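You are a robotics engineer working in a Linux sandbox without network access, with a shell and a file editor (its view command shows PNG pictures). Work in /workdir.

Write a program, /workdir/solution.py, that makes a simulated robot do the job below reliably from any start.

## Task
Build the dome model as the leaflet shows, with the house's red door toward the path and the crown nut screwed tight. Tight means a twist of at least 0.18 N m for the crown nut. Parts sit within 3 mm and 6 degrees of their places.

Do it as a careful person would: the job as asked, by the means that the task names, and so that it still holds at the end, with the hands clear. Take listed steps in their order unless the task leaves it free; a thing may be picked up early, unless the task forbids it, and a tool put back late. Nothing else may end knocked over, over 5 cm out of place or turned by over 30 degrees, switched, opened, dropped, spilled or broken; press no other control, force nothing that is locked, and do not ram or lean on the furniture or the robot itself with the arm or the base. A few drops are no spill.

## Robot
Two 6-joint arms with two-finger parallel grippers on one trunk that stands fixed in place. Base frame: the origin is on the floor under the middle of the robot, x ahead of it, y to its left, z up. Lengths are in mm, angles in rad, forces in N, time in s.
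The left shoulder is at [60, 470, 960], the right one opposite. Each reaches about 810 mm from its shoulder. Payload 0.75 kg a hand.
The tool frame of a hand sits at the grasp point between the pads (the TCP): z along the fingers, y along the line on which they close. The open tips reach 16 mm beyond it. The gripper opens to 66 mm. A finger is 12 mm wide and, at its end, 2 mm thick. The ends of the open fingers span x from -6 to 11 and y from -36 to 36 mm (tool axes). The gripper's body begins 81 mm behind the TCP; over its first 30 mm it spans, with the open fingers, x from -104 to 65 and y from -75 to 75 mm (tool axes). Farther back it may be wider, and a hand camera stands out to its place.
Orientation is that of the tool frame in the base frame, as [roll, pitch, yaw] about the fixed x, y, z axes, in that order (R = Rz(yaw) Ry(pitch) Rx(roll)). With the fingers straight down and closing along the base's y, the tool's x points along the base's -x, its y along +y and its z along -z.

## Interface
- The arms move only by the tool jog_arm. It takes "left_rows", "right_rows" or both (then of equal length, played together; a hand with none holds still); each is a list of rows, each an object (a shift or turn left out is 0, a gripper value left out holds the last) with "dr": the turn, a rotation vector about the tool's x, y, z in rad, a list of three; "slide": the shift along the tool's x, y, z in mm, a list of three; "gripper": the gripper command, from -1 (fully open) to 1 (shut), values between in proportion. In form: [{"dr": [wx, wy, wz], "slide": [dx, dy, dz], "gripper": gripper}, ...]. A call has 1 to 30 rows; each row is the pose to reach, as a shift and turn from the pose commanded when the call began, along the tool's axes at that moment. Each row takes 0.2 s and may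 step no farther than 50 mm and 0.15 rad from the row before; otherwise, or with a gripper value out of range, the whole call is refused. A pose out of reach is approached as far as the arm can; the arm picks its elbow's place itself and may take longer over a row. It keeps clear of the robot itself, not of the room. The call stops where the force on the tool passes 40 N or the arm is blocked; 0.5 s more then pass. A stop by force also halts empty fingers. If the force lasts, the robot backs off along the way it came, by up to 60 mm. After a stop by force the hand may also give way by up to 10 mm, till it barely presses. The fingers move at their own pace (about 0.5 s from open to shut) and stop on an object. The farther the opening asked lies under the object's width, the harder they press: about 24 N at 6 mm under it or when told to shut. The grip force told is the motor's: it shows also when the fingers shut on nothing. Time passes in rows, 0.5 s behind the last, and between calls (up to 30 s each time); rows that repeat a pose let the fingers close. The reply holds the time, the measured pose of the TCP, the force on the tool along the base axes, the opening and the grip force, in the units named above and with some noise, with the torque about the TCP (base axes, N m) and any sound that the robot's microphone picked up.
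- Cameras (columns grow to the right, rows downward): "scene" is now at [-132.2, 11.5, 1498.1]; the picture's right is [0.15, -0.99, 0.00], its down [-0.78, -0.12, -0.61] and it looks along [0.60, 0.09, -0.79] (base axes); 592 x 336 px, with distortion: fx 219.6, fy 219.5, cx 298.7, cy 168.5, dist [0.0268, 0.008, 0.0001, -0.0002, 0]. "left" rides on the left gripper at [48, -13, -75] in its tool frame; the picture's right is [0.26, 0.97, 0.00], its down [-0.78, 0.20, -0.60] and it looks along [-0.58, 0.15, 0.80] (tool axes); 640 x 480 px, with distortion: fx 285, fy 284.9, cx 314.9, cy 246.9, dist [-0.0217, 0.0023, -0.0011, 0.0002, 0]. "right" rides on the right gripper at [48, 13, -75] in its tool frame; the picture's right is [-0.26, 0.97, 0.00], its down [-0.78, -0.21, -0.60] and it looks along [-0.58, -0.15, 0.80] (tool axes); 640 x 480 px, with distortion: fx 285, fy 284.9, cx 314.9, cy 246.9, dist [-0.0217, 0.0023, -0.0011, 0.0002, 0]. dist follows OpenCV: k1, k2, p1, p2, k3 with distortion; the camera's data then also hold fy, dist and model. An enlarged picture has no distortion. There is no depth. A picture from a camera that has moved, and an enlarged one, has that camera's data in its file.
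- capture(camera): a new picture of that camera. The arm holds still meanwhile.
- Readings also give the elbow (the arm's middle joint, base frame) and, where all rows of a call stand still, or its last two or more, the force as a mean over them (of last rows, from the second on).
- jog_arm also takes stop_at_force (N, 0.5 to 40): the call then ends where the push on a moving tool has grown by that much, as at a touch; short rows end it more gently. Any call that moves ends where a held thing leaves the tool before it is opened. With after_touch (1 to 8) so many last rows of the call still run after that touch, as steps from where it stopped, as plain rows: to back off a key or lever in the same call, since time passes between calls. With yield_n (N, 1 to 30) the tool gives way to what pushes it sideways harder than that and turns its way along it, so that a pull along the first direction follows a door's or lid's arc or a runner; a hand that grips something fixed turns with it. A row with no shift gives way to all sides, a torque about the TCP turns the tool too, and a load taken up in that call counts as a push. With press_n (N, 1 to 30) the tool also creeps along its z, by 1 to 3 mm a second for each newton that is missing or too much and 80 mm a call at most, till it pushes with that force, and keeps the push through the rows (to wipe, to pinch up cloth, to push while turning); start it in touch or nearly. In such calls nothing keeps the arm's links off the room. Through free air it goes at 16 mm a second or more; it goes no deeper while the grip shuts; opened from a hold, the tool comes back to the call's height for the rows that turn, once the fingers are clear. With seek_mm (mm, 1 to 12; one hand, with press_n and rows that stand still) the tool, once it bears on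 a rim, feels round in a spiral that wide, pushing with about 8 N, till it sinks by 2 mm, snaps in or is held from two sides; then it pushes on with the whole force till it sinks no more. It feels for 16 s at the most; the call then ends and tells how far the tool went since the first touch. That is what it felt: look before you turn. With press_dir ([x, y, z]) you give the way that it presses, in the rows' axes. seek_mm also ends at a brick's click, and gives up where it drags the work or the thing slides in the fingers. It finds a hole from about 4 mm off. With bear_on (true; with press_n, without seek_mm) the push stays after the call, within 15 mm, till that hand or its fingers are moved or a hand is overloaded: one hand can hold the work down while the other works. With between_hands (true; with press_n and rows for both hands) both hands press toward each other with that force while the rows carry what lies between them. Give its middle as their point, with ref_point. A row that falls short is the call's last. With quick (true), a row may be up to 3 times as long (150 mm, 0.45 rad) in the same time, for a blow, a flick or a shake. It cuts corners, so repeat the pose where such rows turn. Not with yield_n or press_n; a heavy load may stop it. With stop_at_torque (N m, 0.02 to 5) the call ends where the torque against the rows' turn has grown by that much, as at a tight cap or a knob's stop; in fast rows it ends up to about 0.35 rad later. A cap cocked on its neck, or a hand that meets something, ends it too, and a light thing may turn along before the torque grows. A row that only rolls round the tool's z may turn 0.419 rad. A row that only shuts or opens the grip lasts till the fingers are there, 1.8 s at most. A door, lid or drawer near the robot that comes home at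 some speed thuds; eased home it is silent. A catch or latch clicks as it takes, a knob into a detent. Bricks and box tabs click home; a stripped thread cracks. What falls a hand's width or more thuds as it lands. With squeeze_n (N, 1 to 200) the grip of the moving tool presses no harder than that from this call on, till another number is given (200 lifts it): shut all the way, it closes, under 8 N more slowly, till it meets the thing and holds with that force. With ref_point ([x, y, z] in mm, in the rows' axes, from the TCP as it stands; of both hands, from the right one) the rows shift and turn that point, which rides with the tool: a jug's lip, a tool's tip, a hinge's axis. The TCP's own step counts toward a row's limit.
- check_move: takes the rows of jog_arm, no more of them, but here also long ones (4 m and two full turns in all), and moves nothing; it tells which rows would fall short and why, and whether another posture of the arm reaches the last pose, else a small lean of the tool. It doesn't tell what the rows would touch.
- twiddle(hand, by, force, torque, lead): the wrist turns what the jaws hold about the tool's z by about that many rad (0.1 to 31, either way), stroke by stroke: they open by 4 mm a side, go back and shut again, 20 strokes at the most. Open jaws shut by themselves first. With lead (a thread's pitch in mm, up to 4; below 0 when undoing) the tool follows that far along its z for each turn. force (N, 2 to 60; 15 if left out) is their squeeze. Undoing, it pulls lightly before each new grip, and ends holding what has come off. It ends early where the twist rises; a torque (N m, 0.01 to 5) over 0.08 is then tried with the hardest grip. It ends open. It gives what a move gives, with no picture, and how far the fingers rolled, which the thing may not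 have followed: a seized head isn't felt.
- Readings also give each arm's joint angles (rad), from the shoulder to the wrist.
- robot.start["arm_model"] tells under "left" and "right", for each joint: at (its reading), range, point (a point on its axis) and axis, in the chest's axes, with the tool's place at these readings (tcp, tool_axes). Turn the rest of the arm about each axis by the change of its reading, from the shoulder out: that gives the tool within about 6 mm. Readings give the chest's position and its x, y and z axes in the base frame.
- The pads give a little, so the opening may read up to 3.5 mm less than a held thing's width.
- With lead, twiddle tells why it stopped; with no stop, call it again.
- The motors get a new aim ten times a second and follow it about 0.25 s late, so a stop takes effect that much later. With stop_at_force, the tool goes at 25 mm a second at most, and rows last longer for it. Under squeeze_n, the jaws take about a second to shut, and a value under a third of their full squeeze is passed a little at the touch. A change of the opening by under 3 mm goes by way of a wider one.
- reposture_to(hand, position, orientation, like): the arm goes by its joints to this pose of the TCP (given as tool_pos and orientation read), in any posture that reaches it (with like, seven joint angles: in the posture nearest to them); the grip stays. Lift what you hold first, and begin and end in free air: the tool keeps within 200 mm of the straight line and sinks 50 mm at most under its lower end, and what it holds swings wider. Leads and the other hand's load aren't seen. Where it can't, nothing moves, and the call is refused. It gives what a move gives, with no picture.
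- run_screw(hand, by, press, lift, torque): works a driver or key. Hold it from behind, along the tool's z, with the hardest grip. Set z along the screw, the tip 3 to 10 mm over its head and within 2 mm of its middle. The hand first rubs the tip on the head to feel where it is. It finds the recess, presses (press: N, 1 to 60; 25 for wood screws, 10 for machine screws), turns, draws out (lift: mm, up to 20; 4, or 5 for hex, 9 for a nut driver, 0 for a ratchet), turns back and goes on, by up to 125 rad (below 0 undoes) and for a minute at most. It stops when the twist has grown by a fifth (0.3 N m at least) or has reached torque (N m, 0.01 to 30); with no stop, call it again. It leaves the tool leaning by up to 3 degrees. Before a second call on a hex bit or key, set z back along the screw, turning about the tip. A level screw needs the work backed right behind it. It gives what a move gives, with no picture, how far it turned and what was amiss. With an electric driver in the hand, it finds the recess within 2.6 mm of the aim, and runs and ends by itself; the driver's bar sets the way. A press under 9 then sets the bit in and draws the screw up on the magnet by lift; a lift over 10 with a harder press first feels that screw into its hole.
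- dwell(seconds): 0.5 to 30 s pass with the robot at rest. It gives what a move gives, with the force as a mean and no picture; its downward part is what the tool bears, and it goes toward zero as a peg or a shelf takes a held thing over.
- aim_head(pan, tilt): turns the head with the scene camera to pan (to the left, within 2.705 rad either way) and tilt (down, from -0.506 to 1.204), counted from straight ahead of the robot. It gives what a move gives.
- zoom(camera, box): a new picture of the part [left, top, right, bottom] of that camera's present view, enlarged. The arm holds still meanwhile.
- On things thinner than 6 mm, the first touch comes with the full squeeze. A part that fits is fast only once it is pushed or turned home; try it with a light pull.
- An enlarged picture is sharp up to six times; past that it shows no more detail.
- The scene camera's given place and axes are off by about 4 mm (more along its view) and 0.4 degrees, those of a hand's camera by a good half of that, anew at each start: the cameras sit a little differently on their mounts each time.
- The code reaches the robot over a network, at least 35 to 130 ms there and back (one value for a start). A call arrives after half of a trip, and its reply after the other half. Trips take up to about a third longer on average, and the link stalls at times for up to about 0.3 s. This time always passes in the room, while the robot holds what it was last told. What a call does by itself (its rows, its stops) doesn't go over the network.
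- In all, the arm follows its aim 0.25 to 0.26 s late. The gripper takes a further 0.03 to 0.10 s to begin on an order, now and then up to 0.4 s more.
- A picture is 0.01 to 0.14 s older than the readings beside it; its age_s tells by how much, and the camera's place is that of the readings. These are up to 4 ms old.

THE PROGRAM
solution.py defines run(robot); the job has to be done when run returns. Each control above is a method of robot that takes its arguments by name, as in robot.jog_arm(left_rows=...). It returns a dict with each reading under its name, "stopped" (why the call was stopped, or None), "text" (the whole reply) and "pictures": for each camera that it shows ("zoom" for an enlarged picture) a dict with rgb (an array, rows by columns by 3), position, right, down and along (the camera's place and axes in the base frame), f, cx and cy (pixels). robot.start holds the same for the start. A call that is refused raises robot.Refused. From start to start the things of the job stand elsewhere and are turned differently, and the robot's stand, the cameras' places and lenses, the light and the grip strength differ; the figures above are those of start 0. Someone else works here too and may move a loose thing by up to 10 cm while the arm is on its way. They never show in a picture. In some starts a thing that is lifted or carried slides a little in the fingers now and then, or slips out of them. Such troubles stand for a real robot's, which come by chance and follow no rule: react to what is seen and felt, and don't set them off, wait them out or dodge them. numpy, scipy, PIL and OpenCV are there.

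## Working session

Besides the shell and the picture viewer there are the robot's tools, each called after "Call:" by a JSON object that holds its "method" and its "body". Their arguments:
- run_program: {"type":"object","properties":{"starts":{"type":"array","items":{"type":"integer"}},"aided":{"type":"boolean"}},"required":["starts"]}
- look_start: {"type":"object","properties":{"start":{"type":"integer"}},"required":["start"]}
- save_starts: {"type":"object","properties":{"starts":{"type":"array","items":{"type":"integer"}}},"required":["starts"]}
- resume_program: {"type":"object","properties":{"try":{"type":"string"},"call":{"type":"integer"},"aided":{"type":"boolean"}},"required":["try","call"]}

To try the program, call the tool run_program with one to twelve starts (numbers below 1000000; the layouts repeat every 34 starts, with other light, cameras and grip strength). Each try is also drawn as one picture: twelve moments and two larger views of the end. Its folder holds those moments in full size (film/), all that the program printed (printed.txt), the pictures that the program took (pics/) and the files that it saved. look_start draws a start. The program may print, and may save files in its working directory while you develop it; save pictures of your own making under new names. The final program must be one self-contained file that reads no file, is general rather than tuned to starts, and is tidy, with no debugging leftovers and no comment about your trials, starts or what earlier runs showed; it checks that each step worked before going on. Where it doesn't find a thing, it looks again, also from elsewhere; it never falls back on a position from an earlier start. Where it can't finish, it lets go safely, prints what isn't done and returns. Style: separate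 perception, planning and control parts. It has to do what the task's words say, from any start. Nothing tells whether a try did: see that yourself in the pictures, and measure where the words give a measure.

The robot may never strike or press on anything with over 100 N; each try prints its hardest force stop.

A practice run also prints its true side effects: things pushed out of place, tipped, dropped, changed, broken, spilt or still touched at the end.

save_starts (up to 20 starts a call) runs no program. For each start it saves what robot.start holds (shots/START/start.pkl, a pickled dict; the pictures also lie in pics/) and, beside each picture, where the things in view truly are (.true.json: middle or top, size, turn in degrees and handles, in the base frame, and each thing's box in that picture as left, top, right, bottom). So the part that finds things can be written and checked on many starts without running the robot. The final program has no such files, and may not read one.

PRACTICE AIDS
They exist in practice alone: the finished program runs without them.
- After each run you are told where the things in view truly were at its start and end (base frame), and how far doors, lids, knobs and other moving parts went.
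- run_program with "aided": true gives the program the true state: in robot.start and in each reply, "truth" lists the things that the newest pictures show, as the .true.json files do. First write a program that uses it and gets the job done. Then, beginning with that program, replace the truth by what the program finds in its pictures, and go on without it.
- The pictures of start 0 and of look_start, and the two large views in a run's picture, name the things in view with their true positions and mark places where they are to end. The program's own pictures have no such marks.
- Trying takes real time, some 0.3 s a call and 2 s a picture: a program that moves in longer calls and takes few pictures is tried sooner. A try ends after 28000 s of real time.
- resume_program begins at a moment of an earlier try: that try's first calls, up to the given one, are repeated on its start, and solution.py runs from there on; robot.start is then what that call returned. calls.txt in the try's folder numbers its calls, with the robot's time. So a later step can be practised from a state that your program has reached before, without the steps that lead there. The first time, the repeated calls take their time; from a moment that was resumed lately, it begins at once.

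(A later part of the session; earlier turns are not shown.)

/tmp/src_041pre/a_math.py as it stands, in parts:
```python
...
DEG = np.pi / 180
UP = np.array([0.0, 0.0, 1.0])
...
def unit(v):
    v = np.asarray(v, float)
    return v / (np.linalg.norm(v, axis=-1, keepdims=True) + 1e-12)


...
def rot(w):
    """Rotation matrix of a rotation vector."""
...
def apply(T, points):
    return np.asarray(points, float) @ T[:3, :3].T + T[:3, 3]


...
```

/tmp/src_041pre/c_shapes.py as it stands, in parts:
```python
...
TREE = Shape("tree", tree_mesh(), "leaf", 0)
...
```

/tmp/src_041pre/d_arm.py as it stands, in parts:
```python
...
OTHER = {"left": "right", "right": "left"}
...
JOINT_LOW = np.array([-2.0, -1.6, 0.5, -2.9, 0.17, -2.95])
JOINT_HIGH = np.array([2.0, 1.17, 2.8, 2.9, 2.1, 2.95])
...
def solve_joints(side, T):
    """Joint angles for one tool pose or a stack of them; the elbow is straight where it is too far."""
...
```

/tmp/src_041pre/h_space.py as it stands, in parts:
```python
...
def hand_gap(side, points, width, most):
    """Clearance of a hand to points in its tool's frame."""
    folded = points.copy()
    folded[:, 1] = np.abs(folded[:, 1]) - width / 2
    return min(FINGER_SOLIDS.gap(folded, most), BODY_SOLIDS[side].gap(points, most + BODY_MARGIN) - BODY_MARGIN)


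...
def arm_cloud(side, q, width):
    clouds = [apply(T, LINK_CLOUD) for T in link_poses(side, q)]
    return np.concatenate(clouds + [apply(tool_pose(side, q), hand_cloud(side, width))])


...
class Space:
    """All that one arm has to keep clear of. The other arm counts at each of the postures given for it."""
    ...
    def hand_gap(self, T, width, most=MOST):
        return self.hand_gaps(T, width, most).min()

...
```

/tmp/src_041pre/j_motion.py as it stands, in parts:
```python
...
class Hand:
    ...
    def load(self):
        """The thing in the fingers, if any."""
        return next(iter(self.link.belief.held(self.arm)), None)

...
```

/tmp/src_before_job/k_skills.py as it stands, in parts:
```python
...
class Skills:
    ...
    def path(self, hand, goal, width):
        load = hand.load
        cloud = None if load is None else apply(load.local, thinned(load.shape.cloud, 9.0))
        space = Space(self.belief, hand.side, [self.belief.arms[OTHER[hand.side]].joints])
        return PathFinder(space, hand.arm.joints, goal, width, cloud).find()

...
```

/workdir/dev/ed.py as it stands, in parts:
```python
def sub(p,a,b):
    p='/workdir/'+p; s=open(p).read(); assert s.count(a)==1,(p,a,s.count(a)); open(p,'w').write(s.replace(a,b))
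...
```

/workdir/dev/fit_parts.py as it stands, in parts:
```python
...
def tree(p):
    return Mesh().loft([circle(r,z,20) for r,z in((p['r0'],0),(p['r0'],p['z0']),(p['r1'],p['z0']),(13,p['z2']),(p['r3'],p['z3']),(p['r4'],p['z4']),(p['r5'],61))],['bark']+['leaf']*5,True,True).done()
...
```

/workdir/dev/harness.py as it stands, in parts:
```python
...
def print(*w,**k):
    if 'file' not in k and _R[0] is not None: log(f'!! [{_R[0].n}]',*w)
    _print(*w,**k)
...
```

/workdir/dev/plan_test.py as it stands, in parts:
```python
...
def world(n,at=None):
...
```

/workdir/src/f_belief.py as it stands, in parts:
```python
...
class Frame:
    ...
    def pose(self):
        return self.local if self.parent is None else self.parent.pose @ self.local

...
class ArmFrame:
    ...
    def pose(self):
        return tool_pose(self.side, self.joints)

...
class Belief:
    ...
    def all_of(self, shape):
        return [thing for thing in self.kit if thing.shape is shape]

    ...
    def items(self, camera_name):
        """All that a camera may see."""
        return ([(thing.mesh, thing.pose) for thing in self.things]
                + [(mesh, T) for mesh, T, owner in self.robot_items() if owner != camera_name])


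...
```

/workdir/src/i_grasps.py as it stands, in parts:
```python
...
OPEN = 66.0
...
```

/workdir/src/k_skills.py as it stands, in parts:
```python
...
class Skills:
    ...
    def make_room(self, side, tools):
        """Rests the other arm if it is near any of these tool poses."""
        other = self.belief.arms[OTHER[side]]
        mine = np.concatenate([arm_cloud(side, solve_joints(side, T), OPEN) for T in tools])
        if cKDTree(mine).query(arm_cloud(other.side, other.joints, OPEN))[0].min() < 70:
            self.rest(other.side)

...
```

View /tmp/a.png

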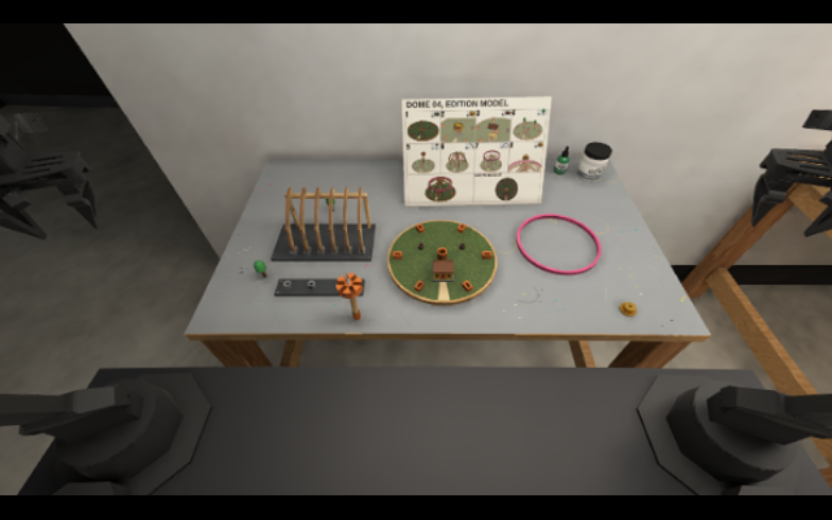

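```bash
cd /workdir/dev; cat > /tmp/o27.py <<'E'
import sys; sys.path.insert(0,'/workdir/dev')
from plan_test import *
from scipy.optimize import differential_evolution
st=pickle.load(open('/workdir/shots/27/start.pkl','rb')); 
am=st['arm_model']['left']; print({k:(v if k!='joints' else [(j['range']) for j in v]) for k,v in am.items()} if isinstance(am,dict) else am)
B=world(27); tree=max(B.all_of(TREE),key=lambda t:t.pose[0,3]); sp=Space(B,'left',skip=[tree])
def tool(p,zt,zp):
    az,el,roll=p
    z=np.array([np.cos(el)*np.cos(az),np.cos(el)*np.sin(az),-np.sin(el)]); y=unit(np.cross(UP,z)); y=rot(z*roll)@y
    return pose(tree.pose[:3,3]+zt*UP,np.c_[np.cross(y,z),y,z])@pose((-3,0,-zp))
for zt,zp,tilt,q1,q2 in ((41,9,0.01,1.17,.5),(46,13.5,0.01,1.17,.5),(46,13.5,.5,1.17,.5),(50,14,.5,1.17,.5),(46,13.5,0.01,1.21,.3),(46,13.5,.5,1.21,.3),(46,13.5,1.0,1.21,.3)):
  for r0 in (0,np.pi):
    def f(p,full=False):
        T=tool(p,zt,zp); q=solve_joints('left',T); hi=JOINT_HIGH.copy(); hi[1]=q1; lo=JOINT_LOW.copy(); lo[2]=q2
        room=np.minimum(q-lo,hi-q).min(); g=sp.hand_gap(T,36,30); t=abs(T[2,1])
        if full: return g,room,q,t
        return -g+500*max(-room,0)+200*max(t-np.sin(tilt),0)
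    r=differential_evolution(f,[(-2.2,0.8),(0,1.5),(r0-1.5,r0+1.5)],seed=1,maxiter=60,popsize=14,polish=False,tol=1e-3)
    print(zt,zp,tilt,q1,q2,(r.x/DEG).round(),*[np.round(v,2) for v in f(r.x,True)],flush=True)
E
OMP_NUM_THREADS=1 python3 /tmp/o27.py
```

```text
{'at': [-0.80704, 0.04992, 0.0, 1.73992, -0.0007, 1.37968, -0.80582], 'range': [[-3.05433, 3.05433], [-1.81514, 1.22173], [0.0, 0.0], [0.03491, 3.10669], [-3.05433, 3.05433], [-1.8326, 2.19911], [-3.05433, 3.05433]], 'point': [[60.0, 470.0, -48.0], [60.0, 470.0, 0.0], [60.0, 470.0, 0.0], [111.5, 523.8, 296.7], [246.5, 664.8, 253.2], [314.0, 735.3, 231.5], [311.9, 733.2, 126.8]], 'axis': [[0.0, 0.0, -1.0], [-0.7223, 0.6916, 0.0], [0.0, 0.0, 0.0], [-0.7223, 0.6916, 0.0], [-0.6751, -0.705, 0.2173], [-0.7222, 0.6917, 0.0008], [0.0199, 0.0196, 0.9996]], 'slides': [False, False, False, False, False, False, False], 'tcp': [310.1, 731.4, 31.8], 'tool_axes': [[-0.9998, -0.0018, 0.0191], [-0.0021, 0.9998, -0.0196], [-0.0191, -0.0196, -0.9996]]}
41 9 0.01 1.17 0.5 [-17.  61.   0.] -15.38 0.0 [-0.28  1.17  0.59 -0.01  0.88  0.03] 0.0
41 9 0.01 1.17 0.5 [-49.  54. 181.] -21.29 0.0 [-0.17  1.17  0.66 -0.51  0.87 -2.2 ] 0.01
46 13.5 0.01 1.17 0.5 [-12.  62.  -1.] -12.75 0.0 [-0.3   1.17  0.55  0.05  0.94 -0.14] 0.01
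46 13.5 0.01 1.17 0.5 [-59.  36. 180.] -15.8 0.0 [-0.08  1.17  0.79 -1.05  0.86 -1.58] 0.0
46 13.5 0.5 1.17 0.5 [-22.  61. -14.] -10.22 0.02 [-0.27  1.15  0.6  -0.07  0.89 -0.1 ] 0.12
46 13.5 0.5 1.17 0.5 [-59.  40. 189.] -15.45 0.0 [-0.09  1.17  0.75 -0.95  0.87 -1.53] 0.12
50 14 0.5 1.17 0.5 [-41.  55. -29.] -11.04 0.06 [-0.2   1.11  0.7  -0.39  0.83  0.2 ] 0.28
50 14 0.5 1.17 0.5 [-60.  36. 190.] -14.43 -0.0 [-0.07  1.17  0.77 -1.05  0.88 -1.41] 0.15
46 13.5 0.01 1.21 0.3 [-10.  63.  -1.] -10.72 0.0 [-0.3   1.21  0.48  0.07  1.   -0.16] 0.01
46 13.5 0.01 1.21 0.3 [ -9.  63. 179.] -17.57 0.0 [-0.3   1.15  0.59  0.08  0.94  2.95] 0.01
46 13.5 0.5 1.21 0.3 [ -5.  63. -10.] -10.4 0.0 [-0.31  1.21  0.47  0.12  1.01 -0.44] 0.08
46 13.5 0.5 1.21 0.3 [-62.  38. 193.] -12.36 0.0 [-0.08  1.21  0.69 -0.98  0.93 -1.42] 0.18
46 13.5 1.0 1.21 0.3 [-18.  62. -11.] -10.31 0.06 [-0.28  1.15  0.61 -0.02  0.89 -0.15] 0.09
46 13.5 1.0 1.21 0.3 [-62.  38. 193.] -12.36 0.0 [-0.08  1.21  0.69 -0.98  0.93 -1.42] 0.18
```

```bash
cd /workdir/dev; (for a in "21" "29 slide=0.1 seed=1"; do OMP_NUM_THREADS=1 timeout 280 python3 mock.py $a 2>&1 | tail -6; done > /tmp/m1.txt &  for a in "30" "23 drop=0.05 seed=2"; do OMP_NUM_THREADS=1 timeout 280 python3 mock.py $a 2>&1 | tail -6; done > /tmp/m2.txt; wait); cat /tmp/m1.txt /tmp/m2.txt
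```

```text
21 seated 13 turned 38 hits {} 146s
## slid mast [-4.1   0.    1.62  0.    0.71  0.  ]
## slid mast [ 0.03 -0.   -0.91 -0.    1.49  0.  ]
## slid mast [-3.18  0.    4.06  0.    0.47  0.  ]
Setback: the mast does not sit right
Not done: mast, rib 1, rib 2, rib 3, rib 4, rib 5, rib 6, hoop, crown nut, tightening the nut
29 slide=0.1 seed=1 seated 4 turned 0 hits {'mast': -5.7} 145s
30 seated 13 turned 38 hits {'rib': -5.7} 148s
Setback: the left arm stopped: stopped in row 1 (x hand): the held thing left the tool
## dropped roof [383.2    7.82 779.03] [ 0.   -0.62 -0.78]
Setback: the right arm stopped: stopped in row 1 (x hand): the held thing left the tool
Setback: the roof slipped out of the fingers
Not done: roof, right tree, left tree, mast, rib 1, rib 2, rib 3, rib 4, rib 5, rib 6, hoop, crown nut, tightening the n
23 drop=0.05 seed=2 seated 1 turned 0 hits {} 130s
```

```bash
cd /workdir/dev; cat mock.py; ls -t /tmp | head
```

```text
"""mock.py layout [seed] [key=value...]: runs the job against a kinematic stand-in"""
from lib2 import *
exec(open('/workdir/dev/harness.py').read())
import lib2; lib2.find_bearings=find_bearings; lib2.admit=admit
PIN=np.linalg.pinv(HUE_AXES)
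class Obj:
    def __init__(s,shape,T): s.shape,s.T,s.hands,s.rel,s.on=shape,T,[],None,None
    pose=property(lambda s:s.T); carriers=[]
class Mock:
    class Refused(Exception): pass
    def __init__(s,n,seed=0,drop=0,slide=0,shove=0,off=1):
        s.rng=r=np.random.default_rng(seed+100*n); s.drop,s.slide,s.shove=drop,slide,shove; s.clock=0; s.hits={}
        st=s.start=pickle.load(open(f'/workdir/shots/{n}/start.pkl','rb')); tr=json.load(open(f'/workdir/shots/{n}/pics/000_scene.true.json'))['things']
        bx,by=[t for t in tr if 'turf' in t['name']][0]['centre'][:2]; s.base=Obj(BASE,pose((bx,by,740))); s.rack=Obj(RACK,pose((bx+25,by+307.5,740)))
        s.objs=[s.base,s.rack]+[Obj(RIB,s.rack.T@pose((0,(k-2.5)*37,9),rot_z(np.pi))) for k in range(6)]
        s.objs+=[Obj(NAMES[t['name']],pose((*t['centre'][:2],t['foot_top_z'][0]),rot_z((t['yaw']+30*('mast' in t['name']))*DEG))) for t in tr if NAMES.get(t['name'],RIB) is not RIB]
        s.places=leaflet(s); s.turned=0
        s.cmd={k:read_pose(st,k) for k in SIDES}; s.read={k:solve_joints(k,s.cmd[k]) for k in SIDES}; s.off={k:off*r.normal(size=6)*np.array([.9,.5,.45,2.5,1.7,2.8])*DEG for k in SIDES}; s.w={k:66. for k in SIDES}
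        s.lens={k:Picture(v) for k,v in st['pictures'].items()}; s.mount={k:pose(CAMERA_AT[k],(inv(s.cmd[k])@s.lens[k].told)[:3,:3]) for k in SIDES}
        s.err={k:from_twist(r.normal(size=6)*spread(2,.2)) for k in s.lens}; s.twist=0
    def all_of(s,sh): return [o for o in s.objs if o.shape is sh]
    def tool(s,k): return tool_pose(k,s.read[k]+s.off[k])
    def reply(s,stopped=None):
        r=dict(stopped=stopped,text='',clock=s.clock,pictures={})
        for k in SIDES:
            T=tool_pose(k,s.read[k]); r.update({k+'_tool_pos':T[:3,3],k+'_orientation':Rotation.from_matrix(T[:3,:3]).as_euler('xyz'),k+'_width':s.w[k],k+'_ft_torque':s.twist*UP,k+'_contact_force':np.zeros(3),k+'_grip_force':0})
        return r
    def dwell(s,**a): return s.reply()
    aim_head=dwell
    def zoom(s,camera,box,key='zoom'):
        L=s.lens[camera]; k=L.size[0]/(box[2]-box[0]); lens=Lens(L.size,L.f*k,(L.centre-box[:2])*k)
        told=L.told if camera=='scene' else tool_pose(camera,s.read[camera])@s.mount[camera]; cam=(told if camera=='scene' else s.tool(camera)@s.mount[camera])@s.err[camera]
        items=[(o.shape.mesh,o.T) for o in s.objs]
        for a in SIDES:
            T=s.tool(a); items+=[(FINGERS[g],T@pose((0,g*s.w[a]/2,0))) for g in(1,-1)]+[(HAND_MESH,T)]+[(LINK_MESH,l) for l in link_poses(a,s.read[a]+s.off[a])]+[(CAMERA_MESH[a],T)]*(a!=camera)
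        d=Drawing(Lens(lens.size*2,lens.f*2,lens.centre*2+.5),cam,items); c=np.exp(HUES[d.material]@PIN); c=c/c.mean(1,keepdims=True)*(np.exp(d.light)-13)[:,None]-12
        rgb=cv2.GaussianBlur(cv2.resize(np.clip(c,0,255).astype(np.uint8)[d.face],tuple(lens.size),interpolation=cv2.INTER_AREA),(0,0),.6)
        return {'stopped':None,'pictures':{key:dict(rgb=rgb,f=lens.f,cx=lens.centre[0],cy=lens.centre[1],position=told[:3,3],right=told[:3,0],down=told[:3,1],along=told[:3,2])}}
    def capture(s,camera): return s.zoom(camera,[0,0,*s.lens[camera].size],camera)
    def go(s,k,T):
        q=solve_joints(k,T); l=arm_load(k,q); q=q+Hand.GIVE*l; p=Hand.PLAY+Hand.PLAY_PER_LOAD*abs(l); T0=s.tool(k)
        s.cmd[k]=T; s.read[k]=np.clip(s.read[k],q-p,q+p); T1=s.tool(k); s.clock+=.2
        for o in s.objs:
            if k in o.hands and o.on is not None and o.shape is NUT:
                s.turned-=rotvec(T1[:3,:3]@T0[:3,:3].T)[2]; s.twist=.4*(s.turned>37.6); s.turned=min(s.turned,37.7); o.T=o.on.pose@pose((0,0,-s.turned/2/np.pi))
            elif o.hands[:1]==[k]: o.T=T1@o.rel; o.on=None
            elif norm(o.T[:3,3]-T1[:3,3])<400 and k not in o.hands and not (o.shape is NUT and o.on):
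                g=hand_gap(k,apply(inv(T1)@o.T,o.shape.cloud),s.w[k],1)
                if g<-2.5: s.hits[o.shape.name]=min(s.hits.get(o.shape.name,0),round(float(g),1))
    def settle(s,o,bounce=0):
        for p in s.places:
            if p.shape is o.shape:
                d=p.offset(o)
                if norm(d[:2,3])<2.5 and -5<d[2,3]<p.entry+5 and norm(rotvec(d))<8*DEG: o.T=p.pose@pose(R=rot_z(yaw_of(inv(p.pose)@o.T)-yaw_of(d))); o.on=p; return
        mid=apply(o.T,o.shape.centre); rests=rest_poses(o.shape); R=rot(s.rng.normal(size=3)*bounce)@o.T[:3,:3]; rest=max(rests,key=lambda r:r[2,:3]@R[2])
        for t in range(200):
            xy=mid[:2]+s.rng.normal(size=2)*bounce*(20+t); r=norm(xy-s.base.T[:2,3])
            o.T=pose((*xy,740+18*(r<145)),rot_z(yaw_of(R@rest[:3,:3].T)))@rest
            pts=np.concatenate([apply(x.T,x.shape.cloud) for x in s.objs if x is not o]); pts=pts[pts[:,2]>742+18*(r<145)]
            if not bounce or (cKDTree(pts).query(apply(o.T,o.shape.cloud))[0].min()>5 and xy[0]>250): break
    def grip(s,k,g):
        w=33*(1-g); T=s.tool(k); s.twist=0
        for o in sorted(s.objs[2:],key=lambda o:o.shape is not NUT):
            p=apply(inv(T)@o.T,o.shape.cloud); y=p[(abs(p[:,0]-3)<8)&(p[:,2]>2)&(p[:,2]<17)&(abs(p[:,1])<s.w[k]/2+2),1]
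            if k in o.hands:
                if w<=s.w[k]: return
                o.hands.remove(k)
                if o.hands: o.rel=inv(s.tool(o.hands[0]))@o.T
                elif o.on is None: s.settle(o)
            elif o.shape is NUT and o.on is not None and len(y) and w<20: o.hands.append(k); s.w[k]=25.; return
            elif len(y)>1 and np.ptp(y)>max(w,3):
                o.hands.append(k); o.rel=pose((0,-(y.max()+y.min())/2,0))@inv(T)@o.T if len(o.hands)==1 else o.rel; s.w[k]=np.ptp(y)-1; return
        s.w[k]=w
    def reposture_to(s,hand,position,orientation): s.go(hand,pose(position,Rotation.from_euler('xyz',orientation).as_matrix())); return s.reply()
    def jog_arm(s,squeeze_n=None,**a):
        (k,rows),=a.items(); k=k[:-5]; c0=s.cmd[k]; assert 1<=len(rows)<=30
        if s.clock>25 and len(rows)>8 and s.rng.random()<s.shove:
            o=min([o for o in s.objs if not o.hands and o.on is None and o.shape not in(BASE,RACK,RIB)] or [None],key=lambda o:o and norm(o.T[:3,3]-(c0@from_twist(np.r_[rows[-1]['slide'],rows[-1]['dr']]))[:3,3]))
            if o: o.T=shifted(o.T,60*heading(s.rng.uniform(0,6.3))); s.settle(o,.05); print('## shoved',o.shape.name)
        for r in rows:
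            s.go(k,c0@from_twist(np.r_[r['slide'],r['dr']]))
            if 'gripper' in r: s.grip(k,r['gripper'])
            for o in s.objs:
                if o.hands==[k] and o.on is None and o.T[2,3]>800:
                    if s.rng.random()<s.drop: o.hands=[]; s.settle(o,1); s.w[k]=0; s.cmd[k]=tool_pose(k,s.read[k]); print('## dropped',o.shape.name,o.T[:3,3],o.T[2,:3]); return s.reply('stopped in row 1 (x hand): the held thing left the tool')
                    if s.rng.random()<s.slide: d=s.rng.normal(size=6)*spread((2,0,2),(0,5,0)); o.rel=pose(PAD)@from_twist(d)@pose(-PAD)@o.rel; print('## slid',o.shape.name,d*np.r_[1,1,1,57,57,57])
        return s.reply()
n=int(sys.argv[1]); d=f'/tmp/mock_{"_".join(sys.argv[1:])}'; os.system(f'rm -rf {d}; mkdir {d}'); os.chdir(d); out=sys.stdout; sys.stdout=open('printed.txt','w',1)
M=Mock(n,**{kv.split('=')[0]:eval(kv.split('=')[1]) for kv in sys.argv[2:]}); t0=time.time(); OVERLAYS=False; CHECKPOINTS=False
run(M); sys.stdout=out
print(*sys.argv[1:],'seated',sum(o.on is not None for o in M.objs),'turned %.0f'%M.turned,'hits',M.hits,'%.0fs'%(time.time()-t0)); os.system("grep -E 'Setback|Not done|##|Error' printed.txt | cut -c1-120")
bash_jobs.1000
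bash_tool_1aec364c-da4f-417f-8cfb-b794bfd4db97
m1.txt
m2.txt
mock_23_drop=0.05_seed=2
mock_29_slide=0.1_seed=1
mock_21
mock_30
o27.py
a.png
```

```bash
cd /workdir/dev; grep -E "step|Setback" /tmp/mock_30/log.txt | cut -c1-120 | sed -n 1,40p; sed -i "s|if g<-2.5: s.hits\[o.shape.name\]=min(s.hits.get(o.shape.name,0),round(float(g),1))|if g<-2.5: s.hits[o.shape.name]=min(s.hits.get(o.shape.name,0),round(float(g),1)); log('   HIT',k,o.shape.name,round(float(g),1),o.T[:3,3],_R[0].n,s.w[k])|" mock.py; (for a in "30" "29 slide=0.004 seed=1"; do OMP_NUM_THREADS=1 timeout 280 python3 mock.py $a 2>&1 | tail -12; done > /tmp/m1.txt &  for a in "23 drop=0.002 seed=2" "24 drop=0.002 shove=0.03 seed=2"; do OMP_NUM_THREADS=1 timeout 280 python3 mock.py $a 2>&1 | tail -12; done > /tmp/m2.txt; wait); cat /tmp/m1.txt /tmp/m2.txt; grep -B4 -A3 HIT /tmp/mock_30/log.txt | cut -c1-160 | head -60
```

```text
[48] step house pick 1.79 right [ 0.  0. 21.] 46.0 1.6s
[57] step house set down 1.71 0.7s
[66] step house pick 0.41 left [ 0.  0. 25.] 34.0 0.6s
[77] step house set in -0.06 0.0s
[107] step roof pick 2.18 right [ 0.  0. 16.] 50.0 0.7s
[117] step roof set down 2.08 0.2s
[127] step roof pick 0.58 left [ 0.  0. 16.] 50.0 0.2s
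[138] step roof set in -0.31 0.0s
[159] step tree pick 0.44 left [-0. -0. 41.] 26.0 0.8s
[169] step tree set in -0.06 0.1s
[192] step tree pick 0.15 left [ 0. -0. 41.] 26.0 1.0s
[202] step tree set in -0.34 0.1s
[221] step mast pick 0.24 left [ 0. -0. 55.] 13.8 2.5s
[230] step mast set in -0.29 0.0s
[253] step rib None inf 0.7s
[253] step rib pick 5.34 left [-22.54   0.    84.76] 6.0 6.7s
[262] step rib None inf 0.0s
[262] step rib hand over 5.20 right [-3.51  0.   43.95] 14.0 0.3s
[275] step rib None inf 0.0s
[275] step rib hand over 3.92 left [-63.82   0.   120.23] 6.0 0.1s
[291] step rib set in 2.13 0.0s
[311] step rib pick 4.66 left [-33.12   0.    97.37] 6.0 1.0s
[320] step rib hand over 4.50 right [-13.81   0.    70.8 ] 6.0 0.3s
[334] step rib hand over 3.22 left [-33.12   0.    97.37] 14.0 0.0s
[350] step rib set in 1.52 0.0s
[371] step rib pick 4.71 left [-33.12   0.    97.37] 6.0 0.7s
[381] step rib hand over 4.55 right [-13.81   0.    70.8 ] 6.0 0.2s
[397] step rib hand over 3.27 left [-33.12   0.    97.37] 14.0 0.0s
[411] step rib set in 1.58 0.0s
[431] step rib pick 0.92 left [-13.81   0.    70.8 ] 6.0 0.2s
[441] step rib set in 0.35 0.0s
[460] step rib pick 1.53 left [-7.12  0.   55.76] 6.0 0.2s
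[469] step rib set in 0.63 0.0s
[489] step rib pick 0.32 left [-2.58  0.   39.93] 6.0 0.2s
[498] step rib set in -0.11 0.0s
[517] step hoop pick 1.33 right [-108.35    0.     11.  ] 7.3 0.7s
[526] step hoop set in 0.27 0.0s
[552] step nut pick 1.71 right [ 0.   0.  16.5] 25.8 2.3s
[561] step nut set down 1.67 0.6s
[569] step nut pick 0.33 left [ 0.   -0.   17.59] 25.8 1.4s
30 seated 13 turned 38 hits {'rib': -5.7} 145s
## slid mast [-1.03  0.   -1.78  0.    5.35 -0.  ]
## slid rib [ -1.39  -0.     0.35   0.   -11.13   0.  ]
Setback: the rib slid in the fingers
## slid hoop [ 0.68  0.   -0.65  0.   -2.35 -0.  ]
29 slide=0.004 seed=1 seated 13 turned 38 hits {} 160s
23 drop=0.002 seed=2 seated 13 turned 38 hits {} 139s
## shoved mast
## shoved tree
## shoved tree
Setback: the left hand does not see the tree where it was
## shoved hoop
## shoved hoop
## shoved hoop
## shoved hoop
24 drop=0.002 shove=0.03 seed=2 seated 13 turned 38 hits {} 179s
[334] step rib hand over 3.22 left [-33.12   0.    97.37] 14.0 0.0s
   [338] look right: rib:0.87/86
   [339] look scene: rib:0.76/82
   in hand [-0.06  0.02  0.04  0.01 -0.05 -0.09] w 5.0146253441215505
   HIT left rib -5.7 [431.96 -65.74 965.32] 339 14.263275604487628
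   [342] look left: base:0.85/107 rib:0.85/102 hoop:0.86/81 mast:0.83/33 rib:0.83/33 tree:0.74/28 nut:0.83/18
   [345] look left: rib:0.86/140
   [347] grip 13.398051087582111 14.0 0 [-0.02  0.01 -0.01 -0.   -0.    0.  ]
```

```bash
cd /workdir; python3 - <<'E'
import sys; sys.path.insert(0,'/workdir/dev')
from ed import *
sub('src/k_skills.py','''        """Rests the other arm if it is near any of these tool poses."""
        other = self.belief.arms[OTHER[side]]
        mine = np.concatenate([arm_cloud(side, solve_joints(side, T), OPEN) for T in tools])
        if cKDTree(mine).query(''','''        """Rests the other arm if it is near this arm or its load at any of these tool poses."""
        other, load = self.belief.arms[OTHER[side]], self.hands[side].load
        mine = [arm_cloud(side, solve_joints(side, T), OPEN) for T in tools]
        mine += [apply(T @ load.local, load.shape.cloud) for T in tools if load is not None]
        if cKDTree(np.concatenate(mine)).query(''')
E
cd dev; (OMP_NUM_THREADS=1 timeout 400 python3 mock.py 30 2>&1 | tail -5 & OMP_NUM_THREADS=1 timeout 400 python3 mock.py 21 drop=0.004 seed=5 2>&1 | tail -12; wait); cd ..; cat dev/mk.sh; dev/mk.sh dev/harness.py; rm -rf /tmp/src_041; cp -r src /tmp/src_041; df -h /workdir | tail -1
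```

```text
30 seated 13 turned 38 hits {} 153s
## dropped mast [288.33 209.61 740.  ] [0. 0. 1.]
Setback: the left arm stopped: stopped in row 1 (x hand): the held thing left the tool
## dropped rib [511.25 121.59 761.  ] [ 0. -1.  0.]
Setback: the left arm stopped: stopped in row 1 (x hand): the held thing left the tool
## dropped rib [257.1   55.75 761.  ] [0. 1. 0.]
Setback: the right arm stopped: stopped in row 1 (x hand): the held thing left the tool
21 drop=0.004 seed=5 seated 13 turned 38 hits {} 237s
#!/bin/bash
# usage: mk.sh experiment.py  -> solution.py = src + experiment
cd /workdir; python3 - "$@" <<'P'
import sys,glob
parts=[open(f).read().rstrip('\n')+'\n' for f in sorted(glob.glob('src/*.py'))+sys.argv[1:]]
open('solution.py','w').write('\n\n'.join(parts))
P
python3 -m py_compile solution.py && wc -l solution.py
3423 solution.py
/dev/vda        252G   12G   71G  14% /
```

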